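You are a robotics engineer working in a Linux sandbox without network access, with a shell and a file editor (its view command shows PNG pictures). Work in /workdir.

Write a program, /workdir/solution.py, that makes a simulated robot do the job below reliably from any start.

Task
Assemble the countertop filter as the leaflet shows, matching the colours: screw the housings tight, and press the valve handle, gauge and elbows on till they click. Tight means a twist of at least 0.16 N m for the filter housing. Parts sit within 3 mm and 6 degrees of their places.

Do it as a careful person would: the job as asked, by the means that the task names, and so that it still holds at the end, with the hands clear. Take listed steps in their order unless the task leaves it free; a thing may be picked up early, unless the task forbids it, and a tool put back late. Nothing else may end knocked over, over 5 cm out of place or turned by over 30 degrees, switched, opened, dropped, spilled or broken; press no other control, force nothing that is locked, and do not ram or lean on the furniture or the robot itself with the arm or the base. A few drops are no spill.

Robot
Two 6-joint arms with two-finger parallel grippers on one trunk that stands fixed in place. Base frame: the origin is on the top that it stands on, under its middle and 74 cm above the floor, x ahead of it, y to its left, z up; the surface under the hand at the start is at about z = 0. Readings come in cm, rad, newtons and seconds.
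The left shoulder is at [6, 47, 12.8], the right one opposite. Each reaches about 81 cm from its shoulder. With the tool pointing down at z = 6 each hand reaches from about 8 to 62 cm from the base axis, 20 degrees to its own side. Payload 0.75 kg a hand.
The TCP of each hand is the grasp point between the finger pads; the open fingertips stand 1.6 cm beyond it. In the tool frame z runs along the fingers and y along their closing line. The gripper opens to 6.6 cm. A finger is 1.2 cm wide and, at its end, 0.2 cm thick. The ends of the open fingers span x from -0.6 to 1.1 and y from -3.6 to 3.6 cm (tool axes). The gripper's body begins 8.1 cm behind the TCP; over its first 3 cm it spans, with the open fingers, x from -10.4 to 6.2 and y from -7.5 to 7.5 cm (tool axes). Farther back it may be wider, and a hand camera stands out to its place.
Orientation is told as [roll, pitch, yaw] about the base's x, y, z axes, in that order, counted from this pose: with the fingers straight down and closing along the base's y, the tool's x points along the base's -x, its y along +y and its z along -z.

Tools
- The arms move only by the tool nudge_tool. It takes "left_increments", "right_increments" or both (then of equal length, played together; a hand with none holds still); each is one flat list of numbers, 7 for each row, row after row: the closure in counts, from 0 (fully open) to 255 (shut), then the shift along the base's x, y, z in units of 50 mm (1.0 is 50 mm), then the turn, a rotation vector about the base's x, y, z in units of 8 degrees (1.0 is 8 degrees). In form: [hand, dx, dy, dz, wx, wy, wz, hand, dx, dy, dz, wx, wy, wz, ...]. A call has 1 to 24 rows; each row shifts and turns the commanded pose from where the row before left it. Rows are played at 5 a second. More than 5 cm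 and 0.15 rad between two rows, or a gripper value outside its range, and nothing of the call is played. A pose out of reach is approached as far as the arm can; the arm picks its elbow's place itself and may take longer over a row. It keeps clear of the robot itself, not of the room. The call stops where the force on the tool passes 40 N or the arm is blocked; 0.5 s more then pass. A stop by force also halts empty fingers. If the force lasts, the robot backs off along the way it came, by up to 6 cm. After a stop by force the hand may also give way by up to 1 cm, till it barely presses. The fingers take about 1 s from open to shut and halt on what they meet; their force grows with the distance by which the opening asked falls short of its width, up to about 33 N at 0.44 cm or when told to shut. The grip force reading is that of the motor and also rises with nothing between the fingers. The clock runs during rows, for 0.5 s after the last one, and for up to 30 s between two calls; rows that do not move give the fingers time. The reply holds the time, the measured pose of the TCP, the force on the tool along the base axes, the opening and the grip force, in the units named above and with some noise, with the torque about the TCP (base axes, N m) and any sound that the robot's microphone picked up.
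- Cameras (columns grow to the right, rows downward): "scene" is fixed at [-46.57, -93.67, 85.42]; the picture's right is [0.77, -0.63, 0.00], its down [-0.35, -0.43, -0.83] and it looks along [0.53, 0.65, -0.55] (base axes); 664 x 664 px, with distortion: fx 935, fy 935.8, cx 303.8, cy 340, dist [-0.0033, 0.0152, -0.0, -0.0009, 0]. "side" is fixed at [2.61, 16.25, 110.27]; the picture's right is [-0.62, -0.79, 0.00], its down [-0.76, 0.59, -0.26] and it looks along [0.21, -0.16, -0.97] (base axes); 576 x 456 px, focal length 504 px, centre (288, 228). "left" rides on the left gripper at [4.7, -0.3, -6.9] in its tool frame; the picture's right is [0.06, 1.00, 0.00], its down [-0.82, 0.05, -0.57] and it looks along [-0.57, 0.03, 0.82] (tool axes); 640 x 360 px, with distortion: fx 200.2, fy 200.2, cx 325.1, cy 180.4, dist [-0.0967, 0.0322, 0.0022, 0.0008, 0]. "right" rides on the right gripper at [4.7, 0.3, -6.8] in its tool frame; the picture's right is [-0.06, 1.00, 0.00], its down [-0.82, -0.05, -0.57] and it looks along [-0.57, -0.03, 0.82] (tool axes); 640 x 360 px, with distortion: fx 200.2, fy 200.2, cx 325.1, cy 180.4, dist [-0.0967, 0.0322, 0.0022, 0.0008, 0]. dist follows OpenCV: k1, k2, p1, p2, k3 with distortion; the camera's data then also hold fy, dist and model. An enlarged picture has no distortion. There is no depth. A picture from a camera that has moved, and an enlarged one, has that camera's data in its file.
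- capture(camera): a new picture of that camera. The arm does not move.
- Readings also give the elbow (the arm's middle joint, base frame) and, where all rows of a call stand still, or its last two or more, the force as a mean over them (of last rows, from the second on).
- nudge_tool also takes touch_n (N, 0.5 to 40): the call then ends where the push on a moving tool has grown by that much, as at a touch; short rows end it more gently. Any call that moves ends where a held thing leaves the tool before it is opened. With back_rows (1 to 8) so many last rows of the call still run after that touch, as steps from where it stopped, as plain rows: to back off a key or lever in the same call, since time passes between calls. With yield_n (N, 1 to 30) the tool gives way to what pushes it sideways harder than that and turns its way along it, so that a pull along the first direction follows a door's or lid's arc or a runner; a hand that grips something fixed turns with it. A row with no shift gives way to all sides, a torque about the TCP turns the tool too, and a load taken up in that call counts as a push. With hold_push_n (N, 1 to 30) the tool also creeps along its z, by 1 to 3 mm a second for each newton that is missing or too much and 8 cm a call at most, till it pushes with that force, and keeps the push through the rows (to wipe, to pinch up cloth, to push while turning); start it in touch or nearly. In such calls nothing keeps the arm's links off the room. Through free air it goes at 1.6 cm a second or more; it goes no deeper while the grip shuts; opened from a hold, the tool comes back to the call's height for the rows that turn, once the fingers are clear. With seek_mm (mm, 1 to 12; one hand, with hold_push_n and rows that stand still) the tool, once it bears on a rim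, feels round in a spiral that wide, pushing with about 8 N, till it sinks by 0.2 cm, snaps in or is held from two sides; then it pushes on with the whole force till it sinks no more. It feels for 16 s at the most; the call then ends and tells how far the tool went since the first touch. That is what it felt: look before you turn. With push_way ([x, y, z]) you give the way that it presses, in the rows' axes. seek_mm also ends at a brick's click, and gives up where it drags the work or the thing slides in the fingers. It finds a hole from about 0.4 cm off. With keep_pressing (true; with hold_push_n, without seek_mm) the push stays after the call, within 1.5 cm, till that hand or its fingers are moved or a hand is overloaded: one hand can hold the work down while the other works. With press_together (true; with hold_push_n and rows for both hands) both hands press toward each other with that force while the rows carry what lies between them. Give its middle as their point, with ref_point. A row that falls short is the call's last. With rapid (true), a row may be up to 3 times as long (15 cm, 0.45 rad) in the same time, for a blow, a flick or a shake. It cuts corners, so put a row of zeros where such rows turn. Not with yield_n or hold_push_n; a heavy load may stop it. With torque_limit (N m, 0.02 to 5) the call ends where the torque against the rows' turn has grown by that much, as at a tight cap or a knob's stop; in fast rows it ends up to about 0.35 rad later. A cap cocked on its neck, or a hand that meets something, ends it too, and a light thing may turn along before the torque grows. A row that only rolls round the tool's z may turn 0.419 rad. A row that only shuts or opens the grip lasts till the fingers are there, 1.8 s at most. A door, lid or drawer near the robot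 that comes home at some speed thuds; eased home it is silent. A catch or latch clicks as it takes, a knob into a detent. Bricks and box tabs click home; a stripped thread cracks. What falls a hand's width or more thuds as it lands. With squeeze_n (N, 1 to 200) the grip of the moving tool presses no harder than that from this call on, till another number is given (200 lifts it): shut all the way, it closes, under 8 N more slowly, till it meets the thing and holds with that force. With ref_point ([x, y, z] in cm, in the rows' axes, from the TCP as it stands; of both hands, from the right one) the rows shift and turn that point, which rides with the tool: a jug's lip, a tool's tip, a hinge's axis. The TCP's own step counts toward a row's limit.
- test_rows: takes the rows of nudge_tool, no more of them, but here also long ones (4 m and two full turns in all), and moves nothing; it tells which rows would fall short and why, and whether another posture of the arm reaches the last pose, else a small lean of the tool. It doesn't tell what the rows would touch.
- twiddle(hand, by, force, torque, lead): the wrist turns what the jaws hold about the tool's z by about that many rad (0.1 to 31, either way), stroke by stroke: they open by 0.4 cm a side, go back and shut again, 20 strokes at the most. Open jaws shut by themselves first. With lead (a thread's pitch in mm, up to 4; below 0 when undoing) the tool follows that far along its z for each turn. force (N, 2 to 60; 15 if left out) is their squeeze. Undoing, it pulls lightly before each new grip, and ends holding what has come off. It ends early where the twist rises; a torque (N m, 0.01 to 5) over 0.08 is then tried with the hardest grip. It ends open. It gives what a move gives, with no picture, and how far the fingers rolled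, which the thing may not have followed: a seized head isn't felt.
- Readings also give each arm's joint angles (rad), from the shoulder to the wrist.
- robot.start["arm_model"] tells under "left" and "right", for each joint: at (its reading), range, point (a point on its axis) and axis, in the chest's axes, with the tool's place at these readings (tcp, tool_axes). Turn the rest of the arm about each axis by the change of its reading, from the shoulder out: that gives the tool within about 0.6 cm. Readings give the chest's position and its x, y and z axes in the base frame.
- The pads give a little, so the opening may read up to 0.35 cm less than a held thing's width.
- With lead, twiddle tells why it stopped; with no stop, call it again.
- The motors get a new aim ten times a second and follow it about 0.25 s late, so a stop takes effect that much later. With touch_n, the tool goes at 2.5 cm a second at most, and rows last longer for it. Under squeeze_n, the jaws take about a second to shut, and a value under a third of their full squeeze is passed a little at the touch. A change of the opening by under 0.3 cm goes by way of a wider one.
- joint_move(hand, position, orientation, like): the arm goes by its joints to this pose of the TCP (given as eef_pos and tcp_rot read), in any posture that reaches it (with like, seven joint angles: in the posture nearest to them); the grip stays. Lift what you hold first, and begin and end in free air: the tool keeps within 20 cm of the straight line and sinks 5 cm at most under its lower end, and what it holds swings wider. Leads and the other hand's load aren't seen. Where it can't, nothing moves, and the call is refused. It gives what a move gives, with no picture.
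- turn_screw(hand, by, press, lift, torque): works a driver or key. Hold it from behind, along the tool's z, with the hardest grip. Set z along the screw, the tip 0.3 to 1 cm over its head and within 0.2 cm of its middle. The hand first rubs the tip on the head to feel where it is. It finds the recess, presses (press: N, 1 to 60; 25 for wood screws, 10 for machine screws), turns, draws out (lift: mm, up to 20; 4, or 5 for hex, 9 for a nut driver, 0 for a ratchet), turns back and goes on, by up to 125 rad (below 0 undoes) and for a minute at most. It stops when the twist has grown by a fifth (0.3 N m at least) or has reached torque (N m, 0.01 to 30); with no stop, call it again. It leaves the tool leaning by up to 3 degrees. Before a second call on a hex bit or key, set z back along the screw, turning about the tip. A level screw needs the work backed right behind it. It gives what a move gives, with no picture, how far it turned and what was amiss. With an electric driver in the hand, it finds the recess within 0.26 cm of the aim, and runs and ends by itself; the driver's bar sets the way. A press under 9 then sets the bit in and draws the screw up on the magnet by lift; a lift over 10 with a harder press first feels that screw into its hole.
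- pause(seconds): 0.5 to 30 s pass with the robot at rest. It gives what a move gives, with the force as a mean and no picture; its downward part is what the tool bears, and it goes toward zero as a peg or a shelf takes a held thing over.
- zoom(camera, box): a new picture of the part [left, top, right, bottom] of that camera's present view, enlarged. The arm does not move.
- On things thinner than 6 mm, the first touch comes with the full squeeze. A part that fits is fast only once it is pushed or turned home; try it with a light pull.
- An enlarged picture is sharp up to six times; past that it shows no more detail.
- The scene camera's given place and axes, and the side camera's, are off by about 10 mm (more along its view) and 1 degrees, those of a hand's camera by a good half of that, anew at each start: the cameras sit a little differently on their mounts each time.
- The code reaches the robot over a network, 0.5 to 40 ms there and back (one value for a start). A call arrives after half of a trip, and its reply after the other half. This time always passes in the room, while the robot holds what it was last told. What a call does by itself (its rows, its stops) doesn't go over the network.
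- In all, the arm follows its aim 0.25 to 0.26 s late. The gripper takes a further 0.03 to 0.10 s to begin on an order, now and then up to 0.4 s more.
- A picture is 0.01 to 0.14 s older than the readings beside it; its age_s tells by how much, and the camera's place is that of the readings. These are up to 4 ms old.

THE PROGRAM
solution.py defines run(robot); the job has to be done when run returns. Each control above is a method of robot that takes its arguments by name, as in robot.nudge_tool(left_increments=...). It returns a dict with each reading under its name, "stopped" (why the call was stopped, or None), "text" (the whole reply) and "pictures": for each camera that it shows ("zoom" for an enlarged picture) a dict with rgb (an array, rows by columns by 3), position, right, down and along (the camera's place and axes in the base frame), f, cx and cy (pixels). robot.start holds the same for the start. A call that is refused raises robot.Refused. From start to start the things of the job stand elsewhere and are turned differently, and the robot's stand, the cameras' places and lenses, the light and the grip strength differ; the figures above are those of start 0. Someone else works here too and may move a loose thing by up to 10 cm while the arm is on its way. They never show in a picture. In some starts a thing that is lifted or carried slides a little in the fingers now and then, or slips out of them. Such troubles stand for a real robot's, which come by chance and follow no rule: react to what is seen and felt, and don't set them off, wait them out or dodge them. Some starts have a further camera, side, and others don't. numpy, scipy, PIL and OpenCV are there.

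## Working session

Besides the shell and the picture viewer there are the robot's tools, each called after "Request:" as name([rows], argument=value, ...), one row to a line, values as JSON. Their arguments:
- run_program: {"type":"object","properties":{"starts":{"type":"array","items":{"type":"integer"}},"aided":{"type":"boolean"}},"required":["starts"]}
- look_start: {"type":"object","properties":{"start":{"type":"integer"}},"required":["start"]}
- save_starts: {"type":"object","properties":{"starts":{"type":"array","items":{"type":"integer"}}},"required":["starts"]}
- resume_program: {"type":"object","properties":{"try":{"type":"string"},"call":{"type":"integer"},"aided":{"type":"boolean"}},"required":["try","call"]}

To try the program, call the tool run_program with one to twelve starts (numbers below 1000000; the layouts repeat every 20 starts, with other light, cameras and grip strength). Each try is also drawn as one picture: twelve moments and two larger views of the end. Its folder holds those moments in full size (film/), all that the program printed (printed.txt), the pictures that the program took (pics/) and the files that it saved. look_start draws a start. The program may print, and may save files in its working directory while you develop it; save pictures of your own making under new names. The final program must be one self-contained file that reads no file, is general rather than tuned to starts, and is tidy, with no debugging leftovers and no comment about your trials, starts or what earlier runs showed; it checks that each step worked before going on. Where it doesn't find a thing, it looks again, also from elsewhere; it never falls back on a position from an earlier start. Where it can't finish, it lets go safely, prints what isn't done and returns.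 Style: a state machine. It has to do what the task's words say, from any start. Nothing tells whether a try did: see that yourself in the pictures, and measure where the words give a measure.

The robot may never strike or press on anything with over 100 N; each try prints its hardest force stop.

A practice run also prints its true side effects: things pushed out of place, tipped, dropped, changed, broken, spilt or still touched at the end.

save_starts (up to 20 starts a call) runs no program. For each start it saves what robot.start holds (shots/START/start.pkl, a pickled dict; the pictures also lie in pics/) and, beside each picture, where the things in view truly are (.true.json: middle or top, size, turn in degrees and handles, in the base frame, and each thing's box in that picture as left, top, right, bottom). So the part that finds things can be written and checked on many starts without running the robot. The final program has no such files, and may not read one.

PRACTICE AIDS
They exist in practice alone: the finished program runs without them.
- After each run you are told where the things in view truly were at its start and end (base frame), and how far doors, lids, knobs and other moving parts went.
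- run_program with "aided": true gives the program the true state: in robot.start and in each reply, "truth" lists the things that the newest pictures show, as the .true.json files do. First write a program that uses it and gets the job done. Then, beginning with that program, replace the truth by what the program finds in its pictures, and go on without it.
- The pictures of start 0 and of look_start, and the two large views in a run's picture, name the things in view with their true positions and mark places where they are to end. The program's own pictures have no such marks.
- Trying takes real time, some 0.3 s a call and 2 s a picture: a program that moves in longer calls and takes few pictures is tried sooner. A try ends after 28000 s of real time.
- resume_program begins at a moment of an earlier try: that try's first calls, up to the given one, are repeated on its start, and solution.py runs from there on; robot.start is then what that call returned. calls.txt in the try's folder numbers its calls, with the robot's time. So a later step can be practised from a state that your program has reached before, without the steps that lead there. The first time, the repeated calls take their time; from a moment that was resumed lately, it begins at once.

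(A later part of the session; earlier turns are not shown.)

```bash
cd /workdir; cat src/30_vision* src/40_kin* src/50_arm*
```

```text
# ---------------------------------------------------------------------------
# Vision: shapes are fitted to the borders of their paint
# ---------------------------------------------------------------------------

class Picture:
    def __init__(self, data):
        self.rgb = cv2.GaussianBlur(np.float32(data["rgb"]), (0, 0), 0.7)
        self.logs = np.log(self.rgb + 8)
        self.size = np.array(self.rgb.shape[1::-1])
        self.focal = np.array([data["f"], data.get("fy", data["f"])])
        self.centre = np.array([data["cx"], data["cy"]])
        self.distortion = np.array(data.get("dist", np.zeros(5)), float)
        self.pose = shift(data["position"])
        self.pose[:3, :3] = Rotation.from_matrix(np.array([data["right"], data["down"], data["along"]]).T).as_matrix()

    def remove_cast(self, cast):
        self.logs -= np.float32(cast)
        self.rgb = np.exp(self.logs) - 8

    def project(self, points):
        """Pixels of points in the camera's frame."""
        x, y = np.moveaxis(np.clip(points[..., :2] / np.maximum(points[..., 2:], 0.1), -4, 4), -1, 0)
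        k1, k2, p1, p2, k3 = self.distortion
        r = x * x + y * y
        gain = 1 + r * (k1 + r * (k2 + r * k3))
        return self.centre + self.focal * np.stack([x * gain + 2 * p1 * x * y + p2 * (r + 2 * x * x),
                                                    y * gain + 2 * p2 * x * y + p1 * (r + 2 * y * y)], -1)

    def rays(self, pixels):
        """Lines of sight in the camera's frame."""
        flat = (np.reshape(pixels, (-1, 1, 2)) - self.centre) / self.focal
        flat = cv2.undistortPointsIter(flat, np.eye(3), self.distortion, None, None, (cv2.TERM_CRITERIA_COUNT, 30, 0))
        return np.c_[flat[:, 0], np.ones(len(flat))]

    def shows(self, pixels, margin=3):
        return ((pixels > margin) & (pixels < self.size - 1 - margin)).all(-1)

    def values(self, image, points):
        """What an image of this picture's size holds where points of the camera's frame show."""
        columns, rows = np.clip(np.rint(self.project(points)), 0, self.size - 1).astype(int).T
        return image[rows, columns]

    def find_border(self, pixels, normals, paint, reach):
        """How far out along each normal the paint ends, and where such an end was found."""
        offsets = np.arange(-np.ceil(reach) - 3, np.ceil(reach) + 3.1, 0.5)
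        where = np.float32(pixels[:, None] + offsets[:, None] * normals[:, None])
        colours = np.maximum(cv2.remap(self.rgb, where, None, cv2.INTER_CUBIC, borderMode=cv2.BORDER_REPLICATE), 0)
        logs = np.log(colours + 8)
        slope = norm(colours[:, 5:-3] - colours[:, 3:-5])
        before, here, after = slope[:, :-2], slope[:, 1:-1], slope[:, 2:]
        inside, outside, offsets = logs[:, :-10], logs[:, 10:], offsets[5:-5]
        contrast = paint.contrast(inside, outside)
        steep = 5 * here > norm(colours[:, :-10] - colours[:, 10:])
        valid = (here >= before) & (here > after) & steep & (contrast > 1) & paint.covers(inside)
        merit = np.where(valid, np.sqrt(np.clip(contrast, 0, 4) * here) * np.exp(-(offsets / reach) ** 2), 0)
        best = np.arange(len(pixels)), merit.argmax(1)
        bend = np.minimum(before[best] - 2 * here[best] + after[best], -1e-6)
        return offsets[best[1]] + np.clip(0.25 * (before[best] - after[best]) / bend, -0.5, 0.5), valid[best]


def border_samples(picture, shape, pose, blockers):
    """For each border: points of it that show, with their pixels and outward normals."""
    bodies = [*((solid, pose) for solid in shape.solids if solid.paint is not GLASS), *blockers]
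    middles = np.reshape([apply(place, solid.middle) for solid, place in bodies], (-1, 3))
    grazing = np.square(middles).sum(1) - np.square([solid.radius for solid, _ in bodies])
    for border in shape.borders:
        starts, ends = border.outline(pose)
        if not len(starts):
            continue
        lengths = norm(unit(apply(pose, ends)) - unit(apply(pose, starts))) * picture.focal[0] + 1e-9
        total = np.r_[0, np.cumsum(lengths)]
        along = np.arange(0, total[-1], np.clip(total[-1] / 150, 1.5, 6))
        piece = np.searchsorted(total, along, "right") - 1
        directions = (ends - starts)[piece]
        points = starts[piece] + directions * ((along - total[piece]) / lengths[piece])[:, None]
        seen = apply(pose, points)
        keep = np.flatnonzero(picture.shows(picture.project(seen)) & (seen[:, 2] > 1))
        for solid, place in itertools.compress(bodies, (np.square(unit(seen[keep]) @ middles.T) > grazing).any(0)):
            alike = solid.paint is not None and solid.paint.bounds is border.paint.bounds
            if solid is not border or place is not pose:
                keep = keep[~solid.hides(place, seen[keep], 0.03 * alike if place is pose else 0.08, 9.0 if alike else 0.995)]
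        if len(keep):
            pixels = picture.project(seen[keep])
            tangents = unit(picture.project(apply(pose, points[keep] + 1e-3 * unit(directions[keep]))) - pixels)
            yield border, points[keep], pixels, np.c_[-tangents[:, 1], tangents[:, 0]]


@dataclass
class Fit:
    """A pose, with the amount of border that should show at it and the amount that does."""
    pose: np.ndarray
    shown: float = 0.0
    expected: float = 0.0
    covariance: np.ndarray = field(default_factory=lambda: np.eye(6))

    @property
    def share(self):
        return self.shown / (self.expected + 4)

    @property
    def merit(self):
        return self.shown - 0.45 * self.expected


def best_of(fits):
    return max(fits, key=lambda fit: fit.merit + 20 * fit.share, default=Fit(np.eye(4)))


def sweep(picture, shape, pose, offsets, gap, blockers=()):
    """Find the best shift of a pose, comparing colours `gap` to either side of the borders."""
    shown, expected = np.zeros(len(offsets)), 0.0
    for border, points, _, normals in border_samples(picture, shape, pose, blockers):
        stride = 1 + len(points) // 50
        seen, normals = apply(pose, points[::stride]), normals[::stride]
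        pixels = picture.project(np.float32(seen + offsets[:, None]))
        normals = normals * np.maximum(1.5, gap * picture.focal[0] / seen[:, 2:])
        inside, outside = (cv2.remap(picture.logs, np.float32(pixels + way * normals), None, cv2.INTER_LINEAR) for way in (-1, 1))
        evidence = np.clip(border.paint.contrast(inside, outside) / 2, 0, 1) * border.paint.covers(inside)
        shown += border.weight * stride * (evidence * picture.shows(pixels + normals, 0)).sum(1)
        expected += border.weight * stride * len(seen)
    return Fit(shift(offsets[shown.argmax()]) @ pose, shown.max(), expected)


def match_borders(picture, shape, pose, blockers, reach):
    """For each border point that is found: the point, the plane of sight through it, its weight and its spread."""
    found, expected = [np.empty((0, 8))], 0.0
    for border, points, pixels, normals in border_samples(picture, shape, pose, blockers):
        scale = picture.focal[0] / np.median(apply(pose, points)[:, 2])
        span = np.clip(reach * scale, max(2, 0.05 * scale), 60)
        offsets, valid = picture.find_border(pixels, normals, border.paint, span)
        expected += border.weight * len(points)
        if valid.any():
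            pixels, normals = (pixels + offsets[:, None] * normals)[valid], normals[valid]
            rays = picture.rays(pixels)
            planes = np.cross(rays, picture.rays(pixels + np.c_[normals[:, 1], -normals[:, 0]]))
            planes /= (planes * picture.rays(pixels + normals)).sum(1)[:, None]
            found.append(np.c_[points[valid], planes, np.tile([border.weight, span / 3], (len(rays), 1))])
    return np.vstack(found), expected


def fit_shape(picture, shape, guess, prior, blockers=(), reach=0.5, slack=(0.1, 0.1, 0.1, 2, 2, 2)):
    """Refine a shape's pose in the camera's frame.

    `reach` is how far off the guess may look, `slack` how far the pose may turn about and
    shift along the shape's own axes from `prior`.
    """
    pose, stiffness = guess, 1 / np.square(slack)
    for narrowing in (1, 0.7, 0.45, 0.25, 0.12, 0, 0):
        found, expected = match_borders(picture, shape, pose, blockers, narrowing * reach)
        if len(found) < 10:
            return Fit(guess, 0.0, expected)
        points, planes, trust, spread = found[:, :3], found[:, 3:6], found[:, 6], found[:, 7]
        for _ in range(4):
            seen = apply(pose, points)
            errors = (planes * seen).sum(1) / seen[:, 2]
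            rates = planes @ pose[:3, :3] / seen[:, 2:]
            rates = np.c_[np.cross(points, rates), rates]
            weights = trust / (1 + (errors / spread) ** 2) ** 2 / (2 * spread) ** 2
            drift = inverse(prior) @ pose
            covariance = np.linalg.inv(rates.T @ (rates * weights[:, None]) + np.diag(stiffness))
            step = -covariance @ (rates.T @ (weights * errors) + stiffness * np.r_[rotation_vector(drift), drift[:3, 3]])
            pose = pose @ shift(step[3:]) @ turn(step[:3])
    return Fit(pose, trust[abs(errors) < 1.8 * spread].sum(), expected, covariance)

# ---------------------------------------------------------------------------
# Kinematics
# ---------------------------------------------------------------------------

POINT_DOWN = turn(Y * np.pi)
FLANGE = turn(Y * np.pi / 2)
MOVING_JOINTS = [0, 1, 3, 4, 5, 6]


class Linkage:
    """Waist, shoulder, elbow and a wrist whose three axes meet; the left arm mirrors the right."""

    def __init__(self, model, chest):
        points, at = np.array(model["point"]), model["at"]
        side = model["axis"][0][2]
        self.signs = np.array([side, 1, 1, side, 1, side])
        self.limits = np.array(model["range"])[MOVING_JOINTS]
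        self.shoulder = points[1] + chest
        self.upper, self.fore, self.tool = norm(np.diff([points[1], points[3], points[5], model["tcp"]], axis=0))
        upper, heading = points[3] - points[1], side * at[0]
        self.crook = np.arctan2(upper[0] * np.cos(heading) + upper[1] * np.sin(heading), upper[2]) - at[1]

    def pose(self, joints):
        waist, shoulder, elbow, roll, pitch, spin = joints
        return (upright(self.shoulder, waist) @ turn(Y * (shoulder + self.crook)) @ shift(Z * self.upper)
                @ turn(Y * (elbow - self.crook - np.pi / 2)) @ shift(X * self.fore)
                @ turn(X * roll) @ turn(Y * pitch) @ turn(X * spin) @ shift(X * self.tool) @ FLANGE)

    def levers(self, joints):
        """How far out the wrist is from the shoulder and from the elbow, in arm segments."""
        fore = np.sin(joints[1] + joints[2])
        return np.array([0, np.sin(joints[1] + self.crook) + fore, fore, 0, 0, 0])

    def stretch(self, pose):
        """How much farther the wrist could go from the shoulder."""
        return self.upper + self.fore - norm(apply(pose, -Z * self.tool) - self.shoulder)

    def joints(self, pose):
        wrist = apply(pose, -Z * self.tool) - self.shoulder
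        span = min(norm(wrist), self.upper + self.fore - 1e-6)
        waist = np.arctan2(wrist[1], wrist[0])
        bend = np.arccos((span ** 2 - self.upper ** 2 - self.fore ** 2) / (2 * self.upper * self.fore))
        lean = np.arctan2(norm(wrist[:2]), wrist[2]) - np.arctan2(self.fore * np.sin(bend), self.upper + self.fore * np.cos(bend))
        rest = inverse(turn(Z * waist) @ turn(Y * (lean + bend - np.pi / 2))) @ pose @ inverse(FLANGE)
        return np.array([waist, lean - self.crook, bend + self.crook, np.arctan2(rest[1, 0], -rest[2, 0]),
                         np.arccos(np.clip(rest[0, 0], -1, 1)), np.arctan2(rest[0, 1], rest[0, 2])])


# ---------------------------------------------------------------------------
# One arm with its gripper and camera
# ---------------------------------------------------------------------------

FULL_WIDTH = 6.6
PAD = np.array([0.15, 0, 1.3])
JOINT_SPRINGS = np.array([43, 200, 190, 50, 37, 15])
JOINT_FRICTION = np.array([6, 1, 1, 2.5, 1.5, 6]) / 1000
ERROR_SPREAD = np.r_[[0.03] * 6, 0.01, 0.01, [0.008] * 3, [0.12] * 3]
ROOM_FRONT, ROOM_LEFT = 66.0, 61.0


class Setback(Exception):
    """A step didn't work."""


class Blocked(Setback):
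    """There is no clear way to a pose, and nothing has moved."""


def tool_pose(pad, yaw, lean=0.0):
    """The pose with the pads at a point; a lean above zero swings the fingers away from the camera's side."""
    return upright(pad, yaw) @ turn(-Y * lean) @ POINT_DOWN @ shift(-PAD)


class Arm:
    """Poses are true ones: `errors` holds the joints' offsets, their sag and the tool's offset from the readings."""

    def __init__(self, robot, side):
        self.robot, self.side = robot, side
        self.linkage = Linkage(robot.start["arm_model"][side], np.array(robot.start["chest position"]))
        self.errors, self.cast = np.zeros(len(ERROR_SPREAD)), np.zeros(3)
        self.closure, self.heard = 0.0, ""
        self.take_readings(robot.start)
        self.aim, self.trim, self.adrift = self.joints, np.zeros(6), True
        self.lens = Picture(robot.start["pictures"][side])
        self.mount = self.given_mount = inverse(self.lens.pose) @ self.linkage.pose(self.joints)

    def take_readings(self, reply):
        self.width = float(reply[f"{self.side}_width"])
        self.force, self.torque = np.array(reply[f"{self.side}_ft_force"]), np.array(reply[f"{self.side}_wrist_torque"])
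        attitude = turn(Rotation.from_euler("xyz", reply[f"{self.side}_tcp_rot"]).as_rotvec())
        self.joints = self.linkage.joints(shift(reply[f"{self.side}_eef_pos"]) @ attitude @ POINT_DOWN)
        self.heard += str(reply.get("heard", ""))

    def drift(self, joints, errors):
        return errors[:6] + self.linkage.levers(joints) * [0, *errors[6:8], 0, 0, 0]

    def pose_at(self, joints, errors=None):
        errors = self.errors if errors is None else errors
        return self.linkage.pose(joints + self.drift(joints, errors)) @ shift(errors[11:]) @ turn(errors[8:11])

    def joints_for(self, pose):
        joints = self.linkage.joints(pose @ turn(-self.errors[8:11]) @ shift(-self.errors[11:]))
        return joints - self.drift(joints - self.drift(joints, self.errors), self.errors)

    @property
    def pose(self):
        return self.pose_at(self.joints)

    @property
    def camera(self):
        return self.pose @ inverse(self.mount)

    @property
    def twist(self):
        return abs(self.torque @ self.pose[:3, 2])

    def sag(self, joints):
        return 0.012 * self.linkage.levers(joints)

    def reaches(self, pose, spare=0.5):
        """Whether the joints have room to spare at a pose, with the back of the upper arm off the wall."""
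        if self.linkage.stretch(pose) < spare:
            return False
        joints = self.joints_for(pose)
        margins = np.array([0.3, 0.04, 0.05, 0.8, 0.06, 0.2])
        back = self.linkage.shoulder[1] + self.linkage.upper * np.sin(joints[1]) * np.sin(joints[0])
        return bool((joints > self.linkage.limits[:, 0] + margins).all() and (joints < self.linkage.limits[:, 1] - margins).all()
                    and joints[4] > 0.3 and back < ROOM_LEFT - 2.5)

    def eased(self, pose, pivot=PAD, spare=0.5):
        """The pose, leant about a point of the tool as little as brings it within reach, or None."""
        across = unit(np.cross(Z, pose[:3, 3] - self.linkage.shoulder))
        for lean in sorted(np.arange(-30, 31) * 1.5 * DEG, key=abs):
            leant = turn_about(apply(pose, pivot), across * lean) @ pose
            if self.reaches(leant, spare):
                return leant
        return None

    def station(self, radius, heading, height, lean=0.0):
        """A pose that faces away from the shoulder; the heading counts toward the other arm."""
        heading *= -np.sign(self.linkage.shoulder[1])
        place = self.linkage.shoulder[:2] + radius * np.array([np.cos(heading), np.sin(heading)])
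        return tool_pose([*place, height], heading, lean)

    def reset(self, pose):
        """Go to a pose by the joints, after which the aim is known exactly."""
        aim = self.joints_for(pose)
        aim -= self.sag(aim)
        pose, like = self.linkage.pose(aim), np.insert(aim * self.linkage.signs, 2, 0)
        angles = Rotation.from_matrix((pose @ inverse(POINT_DOWN))[:3, :3]).as_euler("xyz")
        self.take_readings(self.robot.joint_move(hand=self.side, position=pose[:3, 3].tolist(),
                                                 orientation=angles.tolist(), like=like.tolist()))
        self.aim, self.adrift = aim, False

    def play(self, aims, **options):
        """Send aims as rows. The robot rounds each shift to 0.01 cm, so the places are rounded first."""
        for first in range(0, len(aims), 24):
            batch, rows = aims[first:first + 24], []
            for before, after in itertools.pairwise(map(self.linkage.pose, [self.aim, *batch])):
                rows += [self.closure, *(after.round(2) - before.round(2))[:3, 3] / 5,
                         *rotation_vector(after @ inverse(before)) / (8 * DEG)]
            reply = self.robot.nudge_tool(**{f"{self.side}_increments": [float(value) for value in rows]}, **options)
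            self.take_readings(reply)
            self.aim = batch[-1]
            if reply["stopped"] or "out of reach" in reply["text"]:
                self.aim, self.adrift = self.joints - self.sag(self.joints), True
                raise Setback(reply["stopped"] or "a pose was out of reach")

    def follow(self, way, step, push=0.0, **options):
        """Pass through closely spaced joint angles, by `step` cm a row at most, and slowly near both ends.

        The aims run ahead of the joints by as much as weight and friction hold them back, and by a push downward.
        """
        aims, drag = [self.aim], np.zeros(6)
        for before, joints in itertools.pairwise([self.joints, *way]):
            drag, sag = np.clip(drag + (joints - before) / 0.002, -1, 1), self.sag(joints)
            aims.append(joints - sag + drag * (JOINT_FRICTION + 0.55 * abs(sag)) + self.trim + self.yielding(joints, push))
        pairs = list(itertools.pairwise(map(self.linkage.pose, aims)))
        lengths = np.array([norm((after - before)[:3, 3]) for before, after in pairs])
        angles = np.array([norm(rotation_vector(after @ inverse(before))) for before, after in pairs])
        covered = np.cumsum(lengths) - lengths / 2
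        steps = np.minimum(step, 0.7 + 0.5 * np.minimum(covered, lengths.sum() - covered))
        rows = np.r_[0, np.cumsum(np.maximum(lengths / steps, angles / 0.13) + 1e-6)]
        times = np.linspace(0, rows[-1], int(np.ceil(rows[-1])) + 1)[1:]
        self.play([*np.array([np.interp(times, rows, values) for values in np.transpose(aims)]).T, aims[-1]], **options)

    def move(self, goal, push=0.0, **options):
        """Move straight to a pose, and learn from how far the joints that moved end from it."""
        start, before = self.pose, self.joints
        way = [self.joints_for(blend(start, goal, share)) for share in np.linspace(0, 1, 13)[1:]]
        self.follow(way, 0.6, push, **options)
        if not push:
            self.trim = np.clip(self.trim + 0.5 * (way[-1] - self.joints) * (abs(way[-1] - before) > 0.003), -0.008, 0.008)

    def steer(self, goal, point, push=0.0):
        """Move toward a pose so that a point of the tool gets where the pose has it.

        Small sideways errors are left to the wrist, whose joints stick the least.
        """
        pose, target = self.pose, apply(goal, point)
        twist = rotation_vector(goal @ inverse(pose))
        if norm((target - apply(pose, point))[:2]) < 0.4 and norm(twist[:2]) < 1.5 * DEG:
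            pose = turn_about(apply(pose, point), Z * twist[2]) @ pose
            wrist, here = apply(pose, -Z * self.linkage.tool), apply(pose, point)
            goal = turn_about(wrist, np.cross(Z, target - here) / (here - wrist)[2]) @ pose
            goal = shift(target - apply(goal, point)) @ goal
        self.move(goal, push)

    def yielding(self, joints, force):
        """How far the joints give way under a push of the tool straight down."""
        if not force:
            return 0.0
        heights = [apply(self.linkage.pose(joints + change), PAD)[2] for change in 1e-4 * np.eye(7, 6)]
        return -force * (np.array(heights[:6]) - heights[6]) / 1e-2 / JOINT_SPRINGS

    def set_opening(self, width):
        """The opening that the next move brings about."""
        self.closure = np.clip(255 * (1 - width / FULL_WIDTH), 0, 255)

    def grip(self, width):
        self.set_opening(width)
        self.play([self.aim] * 3)

    def look(self, points=None):
        """A view from the hand's camera: all of it, or an enlargement of some points in the room."""
        if points is None:
            reply = self.robot.capture(camera=self.side)
        else:
            pixels, size = self.lens.project(apply(inverse(self.camera), points)), self.lens.size
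            half = size * np.clip(((np.ptp(pixels, axis=0) + 24) / size).max(), 1 / 6, 0.9) / 2
            middle = np.clip((pixels.min(0) + pixels.max(0)) / 2, half, size - half)
            reply = self.robot.zoom(camera=self.side, box=[int(value) for value in (*(middle - half), *(middle + half))])
        self.heard += str(reply.get("heard", ""))
        picture = Picture(reply["pictures"][self.side if points is None else "zoom"])
        picture.remove_cast(self.cast)
        self.joints = self.linkage.joints(picture.pose @ self.given_mount)
        return View(self, picture, self.joints, round(self.width, 1))


@dataclass(eq=False)
class View:
    """A picture with the arm's state. Its methods take and give poses in the room."""
    arm: Arm
    picture: Picture
    joints: np.ndarray
    width: float

    @property
    def camera(self):
        return self.arm.pose_at(self.joints) @ inverse(self.arm.mount)

    def blockers(self, things):
        to_camera = inverse(self.camera)
        return ([(solid, self.arm.mount) for solid in finger_shape(self.width).solids]
                + [(solid, to_camera @ pose) for solid, pose in things])

    def fit(self, shape, guess, things=(), prior=None, **options):
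        camera = self.camera
        prior = inverse(camera) @ (guess if prior is None else prior)
        fit = fit_shape(self.picture, shape, inverse(camera) @ guess, prior, self.blockers(things), **options)
        return replace(fit, pose=camera @ fit.pose)

    def sweep(self, shape, pose, offsets, gap, things=()):
        camera = self.camera
        fit = sweep(self.picture, shape, inverse(camera) @ pose, offsets @ camera[:3, :3], gap, self.blockers(things))
        return replace(fit, pose=camera @ fit.pose)

    def values(self, image, points):
        return self.picture.values(image, apply(inverse(self.camera), points))

    def shows(self, points, things=()):
        """Which of the points are in plain view."""
        seen = apply(inverse(self.camera), points)
        plain = self.picture.shows(self.picture.project(seen)) & (seen[:, 2] > 3)
        lines = unit(seen)
        for solid, place in self.blockers(things):
            middle = apply(place, solid.middle)
            near = plain & (np.square(lines @ middle) > middle @ middle - solid.radius ** 2)
            plain[near] = ~solid.hides(place, seen[near], 0.1)
        return plain

    def overlooks(self, points):
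        """Whether the camera looks down on points steeply enough."""
        camera = self.camera[:3, 3]
        return norm(points[..., :2] - camera[:2]) < 1.1 * camera[2] + 4
```

```bash
cd /workdir; cat src/60_room* src/70_search*
```

```text
# ---------------------------------------------------------------------------
# What stands where, and ways through it
# ---------------------------------------------------------------------------

TRUNK = [Solid(lathe([(5.3, 0), (5.3, 6), (3.5, 12)], count=17)),
         Solid(np.vstack([circle(3.5, 8, count=13), circle(3.5, 70, (-14, 0), count=13)]))]
ARM_BASE = [Solid(lathe([(9.3, 0), (9.3, 13), (6.5, 17)], count=17)), Solid(lathe([(11.5, 0), (11.5, 1.5)], count=17))]
HAND = Solid(hand_points(FULL_WIDTH))
LEAFLET_BODY = Solid(LEAFLET.points, WHITE)


class Room:
    def __init__(self, arms, jobs):
        self.arms, self.jobs = arms, jobs
        self.parts = [Part(job.kind) for job in jobs]
        self.foot = self.leaflet = None
        self.spots = []

    def put_foot(self, pose):
        self.foot = upright([*pose[:2, 3], PLATE_TOP], yaw_of(pose))

    def fixtures(self):
        things = [(solid, np.eye(4)) for solid in TRUNK]
        things += [(solid, shift([*arm.linkage.shoulder[:2], 0])) for arm in self.arms for solid in ARM_BASE]
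        return things + ([] if self.leaflet is None else [(LEAFLET_BODY, self.leaflet)])

    def frame(self):
        return [] if self.foot is None else [(solid, self.foot) for solid in (PLATE, *FOOT.solids)]

    def placed(self, without=None):
        """The kinds and poses of the parts that lie about or are on the foot."""
        return ([(part.kind, part.pose) for part in self.parts if part is not without and not part.lost]
                + [(job.kind, self.foot @ job.seat(job.kind.home)) for job in self.jobs if job.done])

    def screens(self, without=None):
        return self.fixtures() + [(solid, pose) for kind, pose in self.placed(without) for solid in kind.screens]

    def obstacles(self, arm, part=None, at=None):
        """All that an arm's hand must keep off, but for a part and for what bears that part at a pose."""
        things = self.frame() + [(kind.hull, pose) for kind, pose in self.placed(part)]
        if at is not None and part.kind.bottom(at) > PLATE_TOP - 1:
            things = [(solid, pose) for solid, pose in things
                      if solid is not PLATE and norm((apply(pose, solid.middle) - at[:3, 3])[:2]) > 1.2]
        return Obstacles(things + self.fixtures() + [(HAND, parking(other)) for other in self.arms if other is not arm])


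class Obstacles:
    def __init__(self, things):
        self.things = [(solid, inverse(pose)) for solid, pose in things]
        corners = [apply(pose, solid.points) for solid, pose in things]
        self.low, self.high = np.array([points.min(0) for points in corners]), np.array([points.max(0) for points in corners])

    def clearance(self, points, enough=3.0):
        low, high = points.min(0), points.max(0)
        gap = min(enough, ROOM_FRONT - high[0], ROOM_LEFT - high[1])
        for index in np.flatnonzero(((self.low < high + enough) & (self.high > low - enough)).all(1)):
            solid, to_solid = self.things[index]
            gap = min(gap, solid.gap(apply(to_solid, points)).min())
        return gap


def parking(arm):
    return arm.station(30, 5 * DEG, 27)


def lookouts(room, place):
    """Arms and poses from which to look for a thing: close together about a place, and farther apart away from it."""
    options, chosen = [], []
    for arm in room.arms:
        obstacles = room.obstacles(arm)
        for radius, heading in itertools.product(range(18, 52, 3), range(-40, 125, 6)):
            pose = arm.eased(arm.station(radius, heading * DEG, 19, (radius - 44) * 0.8 * DEG))
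            if pose is not None and obstacles.clearance(apply(pose, HAND.points)) > 2.5:
                options.append((norm((apply(pose, Z * 19) - place)[:2]), arm, pose))
    for distance, arm, pose in sorted(options, key=lambda option: option[0]):
        if all(norm(apply(pose - other, Z * 19)) > min(7 + 0.4 * distance, 20) for _, other in chosen):
            chosen.append((arm, pose))
    return chosen


def ascent(arm, pose, height, pivot):
    """The joints on the way straight up from a pose to a height, leaning where the reach asks for it."""
    rises = np.linspace(0, max(height - pose[2, 3], 0), 12)
    poses = [pose, *(arm.eased(shift(Z * rise) @ pose, pivot, 0.4 + 0.05 * rise) for rise in rises[1:])]
    return None if poses[-1] is None else [arm.joints_for(each) for each in poses if each is not None]


def lift(arm, height):
    way = ascent(arm, arm.pose, height, PAD)
    if way is None:
        raise Setback("the hand can't rise")
    arm.follow(way, 2.0)
    if arm.adrift:
        arm.reset(arm.pose_at(way[-1]))


def travel(arm, goal, obstacles, load=None, lowest=4.0):
    """Go up, across and down to a pose. `load` holds the points of a held part, in the tool's frame."""
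    points = hand_points(FULL_WIDTH) if load is None else np.vstack([hand_points(round(arm.width, 1)), load])
    pivot = PAD if load is None else load[apply(goal, load)[:, 2].argmin()]
    hang = max(pose[2, 3] - apply(pose, points)[:, 2].min() for pose in (arm.pose, goal))
    best_gap, best = -np.inf, None
    for height in np.arange(lowest + hang, 38, 2.5):
        up, down = ascent(arm, arm.pose, height, pivot), ascent(arm, goal, height, pivot)
        if up is None or down is None:
            continue
        across = np.linspace(up[-1], down[-1], 8 + int(30 * abs(up[-1] - down[-1]).max()))
        swept = [apply(arm.pose_at(joints), points) for joints in across]
        gap = min(min(obstacles.clearance(each), each[:, 2].min() - lowest + 3) for each in swept)
        if gap > best_gap + 0.1:
            best_gap, best = gap, np.array([*up, *across, *down[::-1]])
        if gap > 2.2:
            break
    if best_gap < 0.3:
        raise Blocked("there is no clear way")
    arm.trim = np.zeros(6)
    arm.follow(best, 3.5)


# ---------------------------------------------------------------------------
# Finding things
# ---------------------------------------------------------------------------

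TABLE_X, TABLE_Y = (0, 66), (-64, 60)


def grid(reach, step, heights=(0,)):
    steps = np.arange(-reach, reach + 1e-6, step)
    return box(steps, steps, heights)


def table_points(step):
    return np.stack(np.meshgrid(np.arange(*TABLE_X, step), np.arange(*TABLE_Y, step), [0.0], indexing="ij"), -1).reshape(-1, 3)


def find_mount(arm, views):
    """How the camera sits on the hand, from the fingertips in its pictures."""
    shape, fits = finger_shape(views[0].width), []
    for view in views:
        guess = sweep(view.picture, shape, arm.given_mount, grid(1.8, 0.2, np.arange(-2.4, 2.5, 0.3)), 0.12).pose
        fits.append(fit_shape(view.picture, shape, guess, guess, reach=0.3, slack=(0.008, 0.008, 0.008, 1, 1, 1)))
    fits = [fit for fit in fits if fit.share > 0.6]
    if not fits:
        raise Setback(f"the {arm.side} camera doesn't show its fingers")
    return min(fits, key=lambda fit: sum(norm((fit.pose - other.pose)[:3, 3]) for other in fits)).pose


def blobs(view, paint, height):
    """Where the patches of a paint lie, if they are at a given height."""
    _, _, stats, middles = cv2.connectedComponentsWithStats(np.uint8(paint.covers(view.picture.logs, strict=True)))
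    largest = [index for index in 1 + np.argsort(-stats[1:, cv2.CC_STAT_AREA])[:12] if stats[index, cv2.CC_STAT_AREA] > 12]
    if not largest:
        return []
    camera = view.camera
    rays = view.picture.rays(middles[largest]) @ camera[:3, :3].T
    return [camera[:3, 3] + ray * (height - camera[2, 3]) / ray[2] for ray in rays if ray[2] < -0.3]


def find_foot(views):
    """Try each pair of coloured patches that are as far apart as two of the foot's marks."""
    marks = {RED: STUBS["red"], BLUE: STUBS["blue"], YELLOW: STUBS["valve"], ORANGE: SOCKETS["ceramic"]}
    fits = []
    for view in views:
        found, rough = {paint: blobs(view, paint, PLATE_TOP + 0.4) for paint in marks}, []
        for one, other in itertools.combinations(marks, 2):
            span = complex(*marks[other]) - complex(*marks[one])
            for here, there in itertools.product(found[one], found[other]):
                ratio = complex(*(there - here)[:2]) / span
                if abs(abs(ratio) - 1) < 0.12:
                    middle = np.r_[np.add(marks[one], marks[other]) / 2, 0.4]
                    guess = upright((here + there) / 2, np.angle(ratio)) @ shift(-middle)
                    rough.append(view.sweep(FOOT, guess, grid(0.4, 0.4), 0.4))
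        if rough:
            fits.append(view.fit(FOOT, best_of(rough).pose, reach=1.0))
    fit = best_of(fits)
    if fit.share < 0.4 or fit.shown < 100:
        raise Setback("the foot doesn't show")
    return fit.pose


def track_foot(view, guess, things=(), slack=(0.1, 0.1, 0.1, 2, 2, 2)):
    """Fit the foot to a view, from a guess that may be a few cm off."""
    fits = [view.fit(FOOT, guess, things, slack=slack)]
    if fits[0].share < 0.7:
        rough = best_of(view.sweep(FOOT, guess @ turn(Z * yaw * DEG), grid(3.6, 0.3), 0.3, things) for yaw in (0, -4, 4))
        for start in (guess, rough.pose):
            fits.append(view.fit(FOOT, view.fit(FOOT, start, things, reach=1.4, slack=slack).pose, things, start, slack=slack))
    return best_of(fits)


def calibrate(arms, sightings):
    """Set the arms' errors so that all their sightings of the foot agree on one level pose, and return that."""
    floor = np.diag(np.square([0.003] * 3 + [0.08] * 3))
    notes = [(view, inverse(view.arm.pose_at(view.joints)) @ fit.pose, np.linalg.inv(np.linalg.cholesky(fit.covariance + floor)))
             for view, fit in sightings]

    def unpack(values):
        return upright([*values[:2], PLATE_TOP], values[2]), dict(zip(arms, values[3:].reshape(len(arms), -1)))

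    def misfits(values):
        foot, errors = unpack(values)
        gaps = [inverse(view.arm.pose_at(view.joints, errors[view.arm]) @ seen) @ foot for view, seen, _ in notes]
        return np.concatenate([weights @ np.r_[rotation_vector(gap), gap[:3, 3]] for gap, (_, _, weights) in zip(gaps, notes)]
                              + [each / ERROR_SPREAD for each in errors.values()])

    guess = best_of(fit for _, fit in sightings).pose
    start = np.concatenate([guess[:2, 3], [yaw_of(guess)], *(arm.errors for arm in arms)])
    foot, errors = unpack(least_squares(misfits, start, loss="soft_l1", f_scale=2, x_scale="jac", max_nfev=40).x)
    for arm in arms:
        arm.errors = errors[arm]
    return foot


def find_cast(sightings):
    """How the colour of the foot's plate differs in some views from the one that the paints are meant for."""
    spots, logs = box(np.arange(-14, 15), (-6, -2.6, -1, 6.3), [0]), []
    for view, fit in sightings:
        points = apply(fit.pose, spots)
        logs += list(view.values(view.picture.logs, points[view.shows(points)]))
    return np.median([each - each[1] for each in logs], 0) - [0.02, 0, -0.07]


def find_leaflet(views):
    middle = np.array([52.0, -8.0, 0.0])
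    rough = best_of(view.sweep(LEAFLET, upright(middle + place, yaw * DEG), grid(5, 0.7), 0.6)
                    for view in views for place in box((-4, 4), (-9, 0, 9), [0]) for yaw in (-4, 0, 4))
    fit = best_of(view.fit(LEAFLET, rough.pose, reach=1.5, slack=(0.005, 0.005, 0.1, 2, 2, 0.2)) for view in views)
    if fit.share < 0.3:
        raise Setback("the leaflet doesn't show")
    return fit.pose


def attitudes(kind, tumbled, step):
    """The ways in which a part can be turned as it rests: upright, or tumbled."""
    if tumbled:
        return [turn(Z * yaw) @ turn(tumble) for tumble in kind.tumbles for yaw in np.arange(0, 2 * np.pi, step)]
    return [turn(Z * yaw) for yaw in np.arange(0, kind.period or step, step)]


def resting_slack(pose, shifts):
    """The slack of a resting part: it turns freely about the vertical, and tips but little."""
    vertical = abs(pose[2, :3]) > 0.7
    return np.r_[np.where(vertical, 0.3, 0.03 if stands(pose) else 0.006), np.where(vertical, 0.35, shifts)]


def distinct(kind, fits, count, apart=0.8):
    """The best fits that don't overlap."""
    chosen = []
    while fits and len(chosen) < count:
        chosen.append(best_of(fits))
        taken = apply(chosen[-1].pose, kind.hull.middle)
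        fits = [fit for fit in fits if norm(apply(fit.pose, kind.hull.middle) - taken) > apart * kind.hull.radius]
    return chosen


def propose(view, kind, tumbled, places, things, apart=0.4):
    """A few poses at which a view may show a part that rests on one of some closely spaced places."""
    places, rough = places[view.overlooks(places)], []
    masks = {paint: cv2.dilate(np.uint8(paint.covers(view.picture.logs, strict=True)), np.ones((3, 3))) > 0 for paint in kind.marks}
    for attitude in attitudes(kind, tumbled, (15 if kind.hull.radius > 4 else 60 if kind.sketch and not tumbled else 30) * DEG):
        rest, shown = kind.resting(attitude), np.zeros(len(places), bool)
        for paint, mark in list(kind.marks.items())[:None if tumbled else 1]:
            points = places + apply(rest, mark)
            painted = view.values(masks[paint], points)
            shown[painted] |= view.shows(points[painted], things)
        marked = places[shown]
        tiles = (marked // 10) @ [100, 1, 0]
        for tile in np.unique(tiles):
            middle = marked[tiles == tile].mean(0)
            rough.append(view.sweep(kind.from_afar(rest), shift(middle) @ rest, marked[tiles == tile] - middle, 0.2, things))
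    return distinct(kind, [fit for fit in rough if fit.share > 0.3], 4, apart)


def pooled(pose, fits):
    """One verdict on a pose from its fits in several views; a view in which it may be hidden counts less."""
    weights = [0.1 + fit.share for fit in fits]
    return Fit(pose, np.dot(weights, [fit.shown for fit in fits]), np.dot(weights, [fit.expected for fit in fits]))


def find_parts(views, kind, tumbled, places, things, count):
    """Where the views show parts of a kind, the surest first."""
    for solid, pose in things:
        places = places[solid.gap(apply(inverse(pose), places + Z)) > 0.5]
    rough, fine = [], []
    for proposal in (fit.pose for view in views for fit in propose(view, kind, tumbled, places, things)):
        rough.append(pooled(proposal, [view.sweep(kind.from_afar(proposal), proposal, grid(0.4, 0.2), 0.2, things)
                                       for view in views if view.overlooks(proposal[:3, 3])]))
    for proposal in (fit.pose for fit in distinct(kind, rough, count + 2, 0.4)):
        shape, near = kind.from_afar(proposal), [view for view in views if view.overlooks(proposal[:3, 3])]
        pose = best_of(view.fit(shape, proposal, things, reach=0.4, slack=resting_slack(proposal, 0.6)) for view in near).pose
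        fine.append(pooled(pose, [view.fit(shape, pose, things, reach=0.3, slack=[0.02] * 3 + [0.25] * 3) for view in near]))
    return distinct(kind, fine, count)


def refit(view, kind, guess, things, slack):
    """Fit a part close by. While its borders don't show clearly, try again from guesses scattered about the best."""
    best, random = view.fit(kind.shape, guess, things, reach=0.25, slack=slack), np.random.default_rng(0)
    if kind is GAUGE:
        rolled = best_of(view.sweep(kind.shape, best.pose @ spin, grid(0, 1), 0.12, things) for spin in attitudes(kind, False, 15 * DEG))
        rolled = view.fit(kind.shape, rolled.pose, things, reach=0.25, slack=[0.006, 0.006, 0.1, 0.1, 0.1, 0.1])
        if rolled.share > best.share + 0.08:
            best, guess = rolled, rolled.pose
    for _ in range(12):
        if best.share > kind.clear_share:
            break
        change = turn_about(kind.pinches[0].point, random.normal(0, 0.04, 3)) @ shift(random.normal(0, 0.25, 3))
        best = best_of([best, view.fit(kind.shape, best.pose @ change, things, guess, reach=0.35, slack=slack)])
    return best


def locate(view, kind, guess, things, reach, turned=False):
    """Fit a resting part that is within `reach` of a guess, and maybe turned any way."""
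    guess, half = (level(guess), turned * kind.period / 2) if stands(guess) else (guess, 0)
    rough = [view.sweep(kind.shape, guess @ turn(Z * yaw), grid(reach, 0.15, (-0.5, 0, 0.5)), 0.12, things)
             for yaw in np.arange(-half, half + 1e-6, 15 * DEG)]
    rough = sorted(rough, key=lambda fit: -fit.merit)[:3]
    return best_of(refit(view, kind, fit.pose, things, resting_slack(fit.pose, 2.0)) for fit in rough)


def track_held(view, kind, guess, things):
    """Fit a held part, which may have slid or swung between the pads."""
    slack, tool = [0.05] * 3 + [0.3] * 3, view.arm.pose_at(view.joints)
    fit = refit(view, kind, guess, things, slack)
    if fit.share > 0.7 * kind.clear_share:
        return fit
    slides = grid(1.8, 0.15) @ tool[:3, [0, 2, 1]].T
    rough = best_of(view.sweep(kind.shape, turn_about(apply(tool, PAD), tool[:3, 1] * angle * DEG) @ guess, slides, 0.12, things)
                    for angle in range(-48, 49, 6))
    moved = refit(view, kind, rough.pose, things, slack)
    return moved if moved.share > kind.clear_share else fit


def identify(arm, kind, guess, things):
    """Take a close look at a place where a part may rest in any way."""
    middle = apply(guess, kind.hull.middle)
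    view = arm.look(middle + box(*[(-kind.hull.radius - 1, kind.hull.radius + 1)] * 2, (-2, 2)))
    places = grid(2.1, 0.3) + [*middle[:2], kind.bottom(guess)]
    fits = [fit for tumbled in (False, True) for fit in propose(view, kind, tumbled, places, things, 0)]
    fits = [view.fit(kind.from_afar(fit.pose), fit.pose, things, slack=resting_slack(fit.pose, 0.6)) for fit in fits]
    return best_of(refit(view, kind, fit.pose, things, resting_slack(fit.pose, 1.0)) for fit in fits)


def spot_part(arm, kind, places, things):
    """Look about for a part, and closely at the likeliest places."""
    view, best = arm.look(), Fit(np.eye(4))
    rough = [fit for tumbled in (False, True) for fit in find_parts([view], kind, tumbled, places, things, 2)]
    for fit in distinct(kind, rough, 3, 0.9):
        if fit.share > 0.25 and best.share < kind.clear_share:
            best = best_of([best, identify(arm, kind, fit.pose, things)])
    return best if best.shown > 40 else Fit(best.pose)


def find_spots(views, things):
    """Places on the table about which the views show no edge."""
    def near(flags):
        disc = cv2.getStructuringElement(cv2.MORPH_ELLIPSE, (17, 17))
        return cv2.filter2D(np.float32(flags).reshape(rows, -1), -1, disc).ravel()

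    points = table_points(0.4)
    rows, votes = len(np.unique(points[:, 0])), np.zeros(len(points))
    for view in views:
        edges = norm(cv2.morphologyEx(view.picture.logs, cv2.MORPH_GRADIENT, np.ones((3, 3)))) > 0.25
        plain = view.overlooks(points)
        plain[plain] = view.shows(points[plain], things)
        votes += (near(~plain) < 0.5) * np.where(near(view.values(edges, points)) < 2.5, 1, -1.5)
    return points[(votes > 0) & (np.rint(points / 0.4) % 5 == 0).all(1)]
```

```bash
cd /workdir; cat src/80_plan*
```

```text
# ---------------------------------------------------------------------------
# Choosing arms and grips
# ---------------------------------------------------------------------------

LEANS = np.r_[0, np.outer([5, 10, 17, 24, 31, 38, 45, 52, 65, 78, 90, 102, 115, 128, 135, 142], [1, -1]).ravel()] * DEG
YAW_STEP = 15 * DEG
RELAY_EFFORT, LYING_EFFORT = 3.5, 14.0


@dataclass(frozen=True, eq=False)
class Hold:
    """An arm's grip on a part, with the tool's pose in the part's frame."""
    arm: Arm
    pinch: Pinch
    tool: np.ndarray

    @property
    def lean(self):
        return np.pi - tilt_of(self.tool)

    @property
    def aslant(self):
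        """Whether it serves only to bring the part to another spot on the table."""
        return self.lean > 36 * DEG


@dataclass
class Stop:
    """A part's pose with a hold on it, and how awkward that is."""
    effort: float
    hold: Hold
    pose: np.ndarray


@dataclass
class Leg:
    """One carry of a part, to its seat or to a spot from which it is taken anew."""
    effort: float
    start: Stop = None
    end: Stop = None
    to_seat: bool = False

    @property
    def hold(self):
        return self.start.hold


def easiest(options):
    return min(options, key=lambda option: option.effort, default=Leg(np.inf))


def list_holds(arms, kind):
    return [Hold(arm, pinch, tool_pose(pinch.point, yaw, lean))
            for arm, pinch, lean in itertools.product(arms, kind.pinches, LEANS)
            for yaw in np.arange(0, (kind.period or YAW_STEP) - 1e-6, YAW_STEP)
            if pinch.line is None or abs(turn(Z * yaw)[:3, 1] @ pinch.line) > 0.999]


def hangs_well(tool):
    """Whether a tool points down more than sideways, and closes about level."""
    return abs(tool[2, 1]) < 0.2 and tool[2, 2] < -0.55


def effort_of(hold, pose, rise, obstacles):
    """How awkward it is to bring the hand down by `rise` to its hold on a part; infinite where it can't be done."""
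    arm, tool = hold.arm, pose @ hold.tool
    raised = shift(Z * rise) @ tool
    if not (hangs_well(tool) and arm.reaches(raised, 0.8) and arm.reaches(tool, 0.8)):
        return np.inf
    hand = hand_points(hold.pinch.opening)
    points, floor = apply(tool, hand), PLATE_TOP * (pose[2, 3] > PLATE_TOP - 0.1)
    gap = min(obstacles.clearance(points), points[hand[:, 2] < -2, 2].min() - floor)
    if gap < 0.35:
        return np.inf
    spin, lean, low_camera = abs(arm.joints_for(tool)[5]), np.pi - tilt_of(tool), max(-tool[2, 0] - 0.55, 0)
    return (hold.pinch.effort + (lean / (20 * DEG)) ** 2 + 10 * abs(tool[2, 1]) + 15 * low_camera + max(2 - gap, 0) ** 2
            + 0.15 * max(4 - arm.linkage.stretch(raised), 0) ** 2 + 0.05 * spin + 3 * max(spin - 2.6, 0))


def blindness(room, part, hold, seat):
    """An effort for how little of the foot the hand's camera sees as the part nears its seat."""
    arm, pose = hold.arm, shift(Z * 2.5) @ seat
    view = View(arm, arm.lens, arm.joints_for(pose @ hold.tool), hold.pinch.width)
    blockers = view.blockers(room.screens(part) + [(solid, pose) for solid in part.kind.screens])
    samples = border_samples(arm.lens, FOOT, inverse(view.camera) @ room.foot, blockers)
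    return (220 / (1 + sum(border.weight * len(points) for border, points, _, _ in samples))) ** 2


def snagging(part, hold, pose):
    """An effort for closing the fingers along a line on which they have snagged."""
    return 8.0 * sum(abs((pose @ hold.tool)[:3, 1] @ line) > 0.9 for line in part.snags)


def stops_at(kind, pose, rise, holds, obstacles, surcharge=None):
    """For each hold that will do at a pose, its easiest stop among the turns that leave the part the same."""
    def stop(hold, like):
        effort = effort_of(hold, like, rise, obstacles[hold.arm])
        return Stop(effort + surcharge(hold, like) if surcharge and effort < np.inf else effort, hold, like)

    likes = [pose @ turn(Z * yaw) for yaw in np.arange(0, 2 * np.pi - 1e-6, kind.period or YAW_STEP)]
    stops = [easiest(stop(hold, like) for like in likes) for hold in holds]
    return {each.hold: each for each in sorted(stops, key=lambda each: each.effort) if each.effort < np.inf}


def join(starts, ends, to_seat):
    return easiest(Leg(stop.effort + ends[hold].effort, stop, ends[hold], to_seat) for hold, stop in starts.items() if hold in ends)


def handiest_spots(room, part, arms, count=5):
    obstacles = room.obstacles(arms[0], part)

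    def drawback(spot):
        spans = np.array([norm((spot - arm.linkage.shoulder)[:2]) for arm in arms])
        return (np.square(np.maximum(abs(spans - 38) - 8, 0)).sum() / 50 + 0.01 * norm(spot - part.pose[:3, 3])
                + 0.1 * (8 - gaps[tuple(spot)]) ** 2)

    gaps = {tuple(spot): obstacles.clearance(spot[None] + 2 * Z, 8.0) for spot in room.spots}
    chosen = []
    for spot in sorted(room.spots, key=drawback):
        if gaps[tuple(spot)] > 4.2 and len(chosen) < count and all(norm(spot - other) > 3.5 for other in chosen):
            chosen.append(spot)
    return chosen


def plan_seating(room, job, part, picks, holds):
    """The first leg of the easiest way to the seat, straight or by way of one spot."""
    kind, seat = job.kind, room.foot @ job.seat(job.kind.home)
    on_table = {arm: room.obstacles(arm, part) for arm in room.arms}
    seats = stops_at(kind, seat, kind.gates[0].height - kind.home + 1.5, [hold for hold in holds if not hold.aslant],
                     {arm: room.obstacles(arm, part, seat) for arm in room.arms}, partial(blindness, room, part))
    best = join(picks, seats, True)
    for giver, taker in itertools.product(room.arms, repeat=2):
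        first, second = ([hold for hold in stops if hold.arm is arm][:12] for stops, arm in ((picks, giver), (seats, taker)))
        for spot in handiest_spots(room, part, (giver, taker)) if first and second else ():
            for attitude in attitudes(kind, False, 2 * YAW_STEP):
                if best.effort > picks[first[0]].effort + seats[second[0]].effort + RELAY_EFFORT + 0.5:
                    pose = kind.resting(attitude, spot)
                    leg = join(picks, stops_at(kind, pose, 3.0, first, on_table), False)
                    rest = join(stops_at(kind, pose, 3.0, second, on_table), seats, True)
                    best = easiest([best, replace(leg, effort=leg.effort + rest.effort + RELAY_EFFORT)])
    return best


def plan_righting(room, part, picks, holds):
    """A leg that stands the part up on a spot, or else lays it on its side where it can be stood up."""
    kind, best = part.kind, Leg(np.inf)
    on_table = {arm: room.obstacles(arm, part) for arm in room.arms}
    for arm in room.arms:
        first = [hold for hold in picks if hold.arm is arm]
        halfway = [hold for hold in holds if hold.arm is arm and abs(hold.lean - 45 * DEG) < DEG]
        sides = [turn(tumble) @ roll for tumble in kind.tumbles if norm(tumble) == np.pi / 2
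                 for roll in (attitudes(kind, False, YAW_STEP) if kind is GAUGE else [np.eye(4)])]
        for spot, side in itertools.product(handiest_spots(room, part, [arm]), [np.eye(4), *sides]):
            fitting = [hold for hold in first if not kind.period or hangs_well(side @ hold.tool)]
            for yaw in np.arange(0, 2 * np.pi, 2 * YAW_STEP) if fitting else ():
                pose = kind.resting(turn(Z * yaw) @ side, spot)
                leg = join(picks, stops_at(kind, pose, 3.0, fitting, on_table), False)
                leg.effort += LYING_EFFORT * (not stands(side))
                if leg.effort < best.effort and not stands(side):
                    leg.effort += easiest(stops_at(kind, pose, 3.0, halfway, on_table).values()).effort
                best = easiest([best, leg])
    return best


def plan_leg(room, job, part):
    """The next leg for a resting part."""
    holds = list_holds(room.arms, job.kind)
    obstacles = {arm: room.obstacles(arm, part, part.pose) for arm in room.arms}
    picks = stops_at(job.kind, part.pose, 3.0, holds, obstacles, partial(snagging, part))
    return plan_seating(room, job, part, picks, holds) if stands(part.pose) else plan_righting(room, part, picks, holds)


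def replan_leg(room, job, part, hold, regrip):
    """A leg for a part that is in a hold already. At the worst it is laid on a spot just as it hangs."""
    picks, holds = {hold: Stop(0.0, hold, part.pose)}, list_holds(room.arms, job.kind)
    leg = plan_seating(room, job, part, picks, holds if regrip else [*holds, hold])
    if leg.effort == np.inf:
        leg = plan_righting(room, part, picks, holds)
    if leg.effort == np.inf:
        obstacles = {hold.arm: room.obstacles(hold.arm, part)}
        poses = [job.kind.resting(tool_pose((0, 0, 0), yaw) @ inverse(hold.tool), spot)
                 for spot in handiest_spots(room, part, [hold.arm]) for yaw in np.arange(0, 2 * np.pi, 3 * YAW_STEP)]
        leg = easiest(join(picks, stops_at(job.kind, pose, 3.0, picks, obstacles), False) for pose in poses)
    return leg


@dataclass
class Stroke:
    """A hold on a housing, the yaw at which the hand takes it, and how far the hand can turn it from there."""
    effort: float
    hold: Hold
    start: float
    length: float


def plan_stroke(room, part, near):
    """The longest stroke, with little lean and, where it matters little, by the arm that is `near`."""
    strokes, yaws = [], np.arange(0, 4 * np.pi, YAW_STEP)
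    for hold in list_holds(room.arms, HOUSING):
        if hold.lean > 25 * DEG:
            continue
        obstacles = room.obstacles(hold.arm, part, part.pose)
        free = [effort_of(hold, upright(part.pose[:3, 3], yaw), 1.5, obstacles) < 5 for yaw in yaws]
        for is_free, run in itertools.groupby(zip(free, yaws), key=lambda pair: pair[0]):
            run = [yaw for _, yaw in run]
            length = run[-1] - run[0]
            if is_free and len(run) > 2:
                strokes.append(Stroke(THREAD_TURN / length + hold.lean / (3 * DEG) + (hold.arm is not near), hold, run[-1], length))
    if not strokes:
        raise Setback("no hand can turn the housing")
    return easiest(strokes)
```

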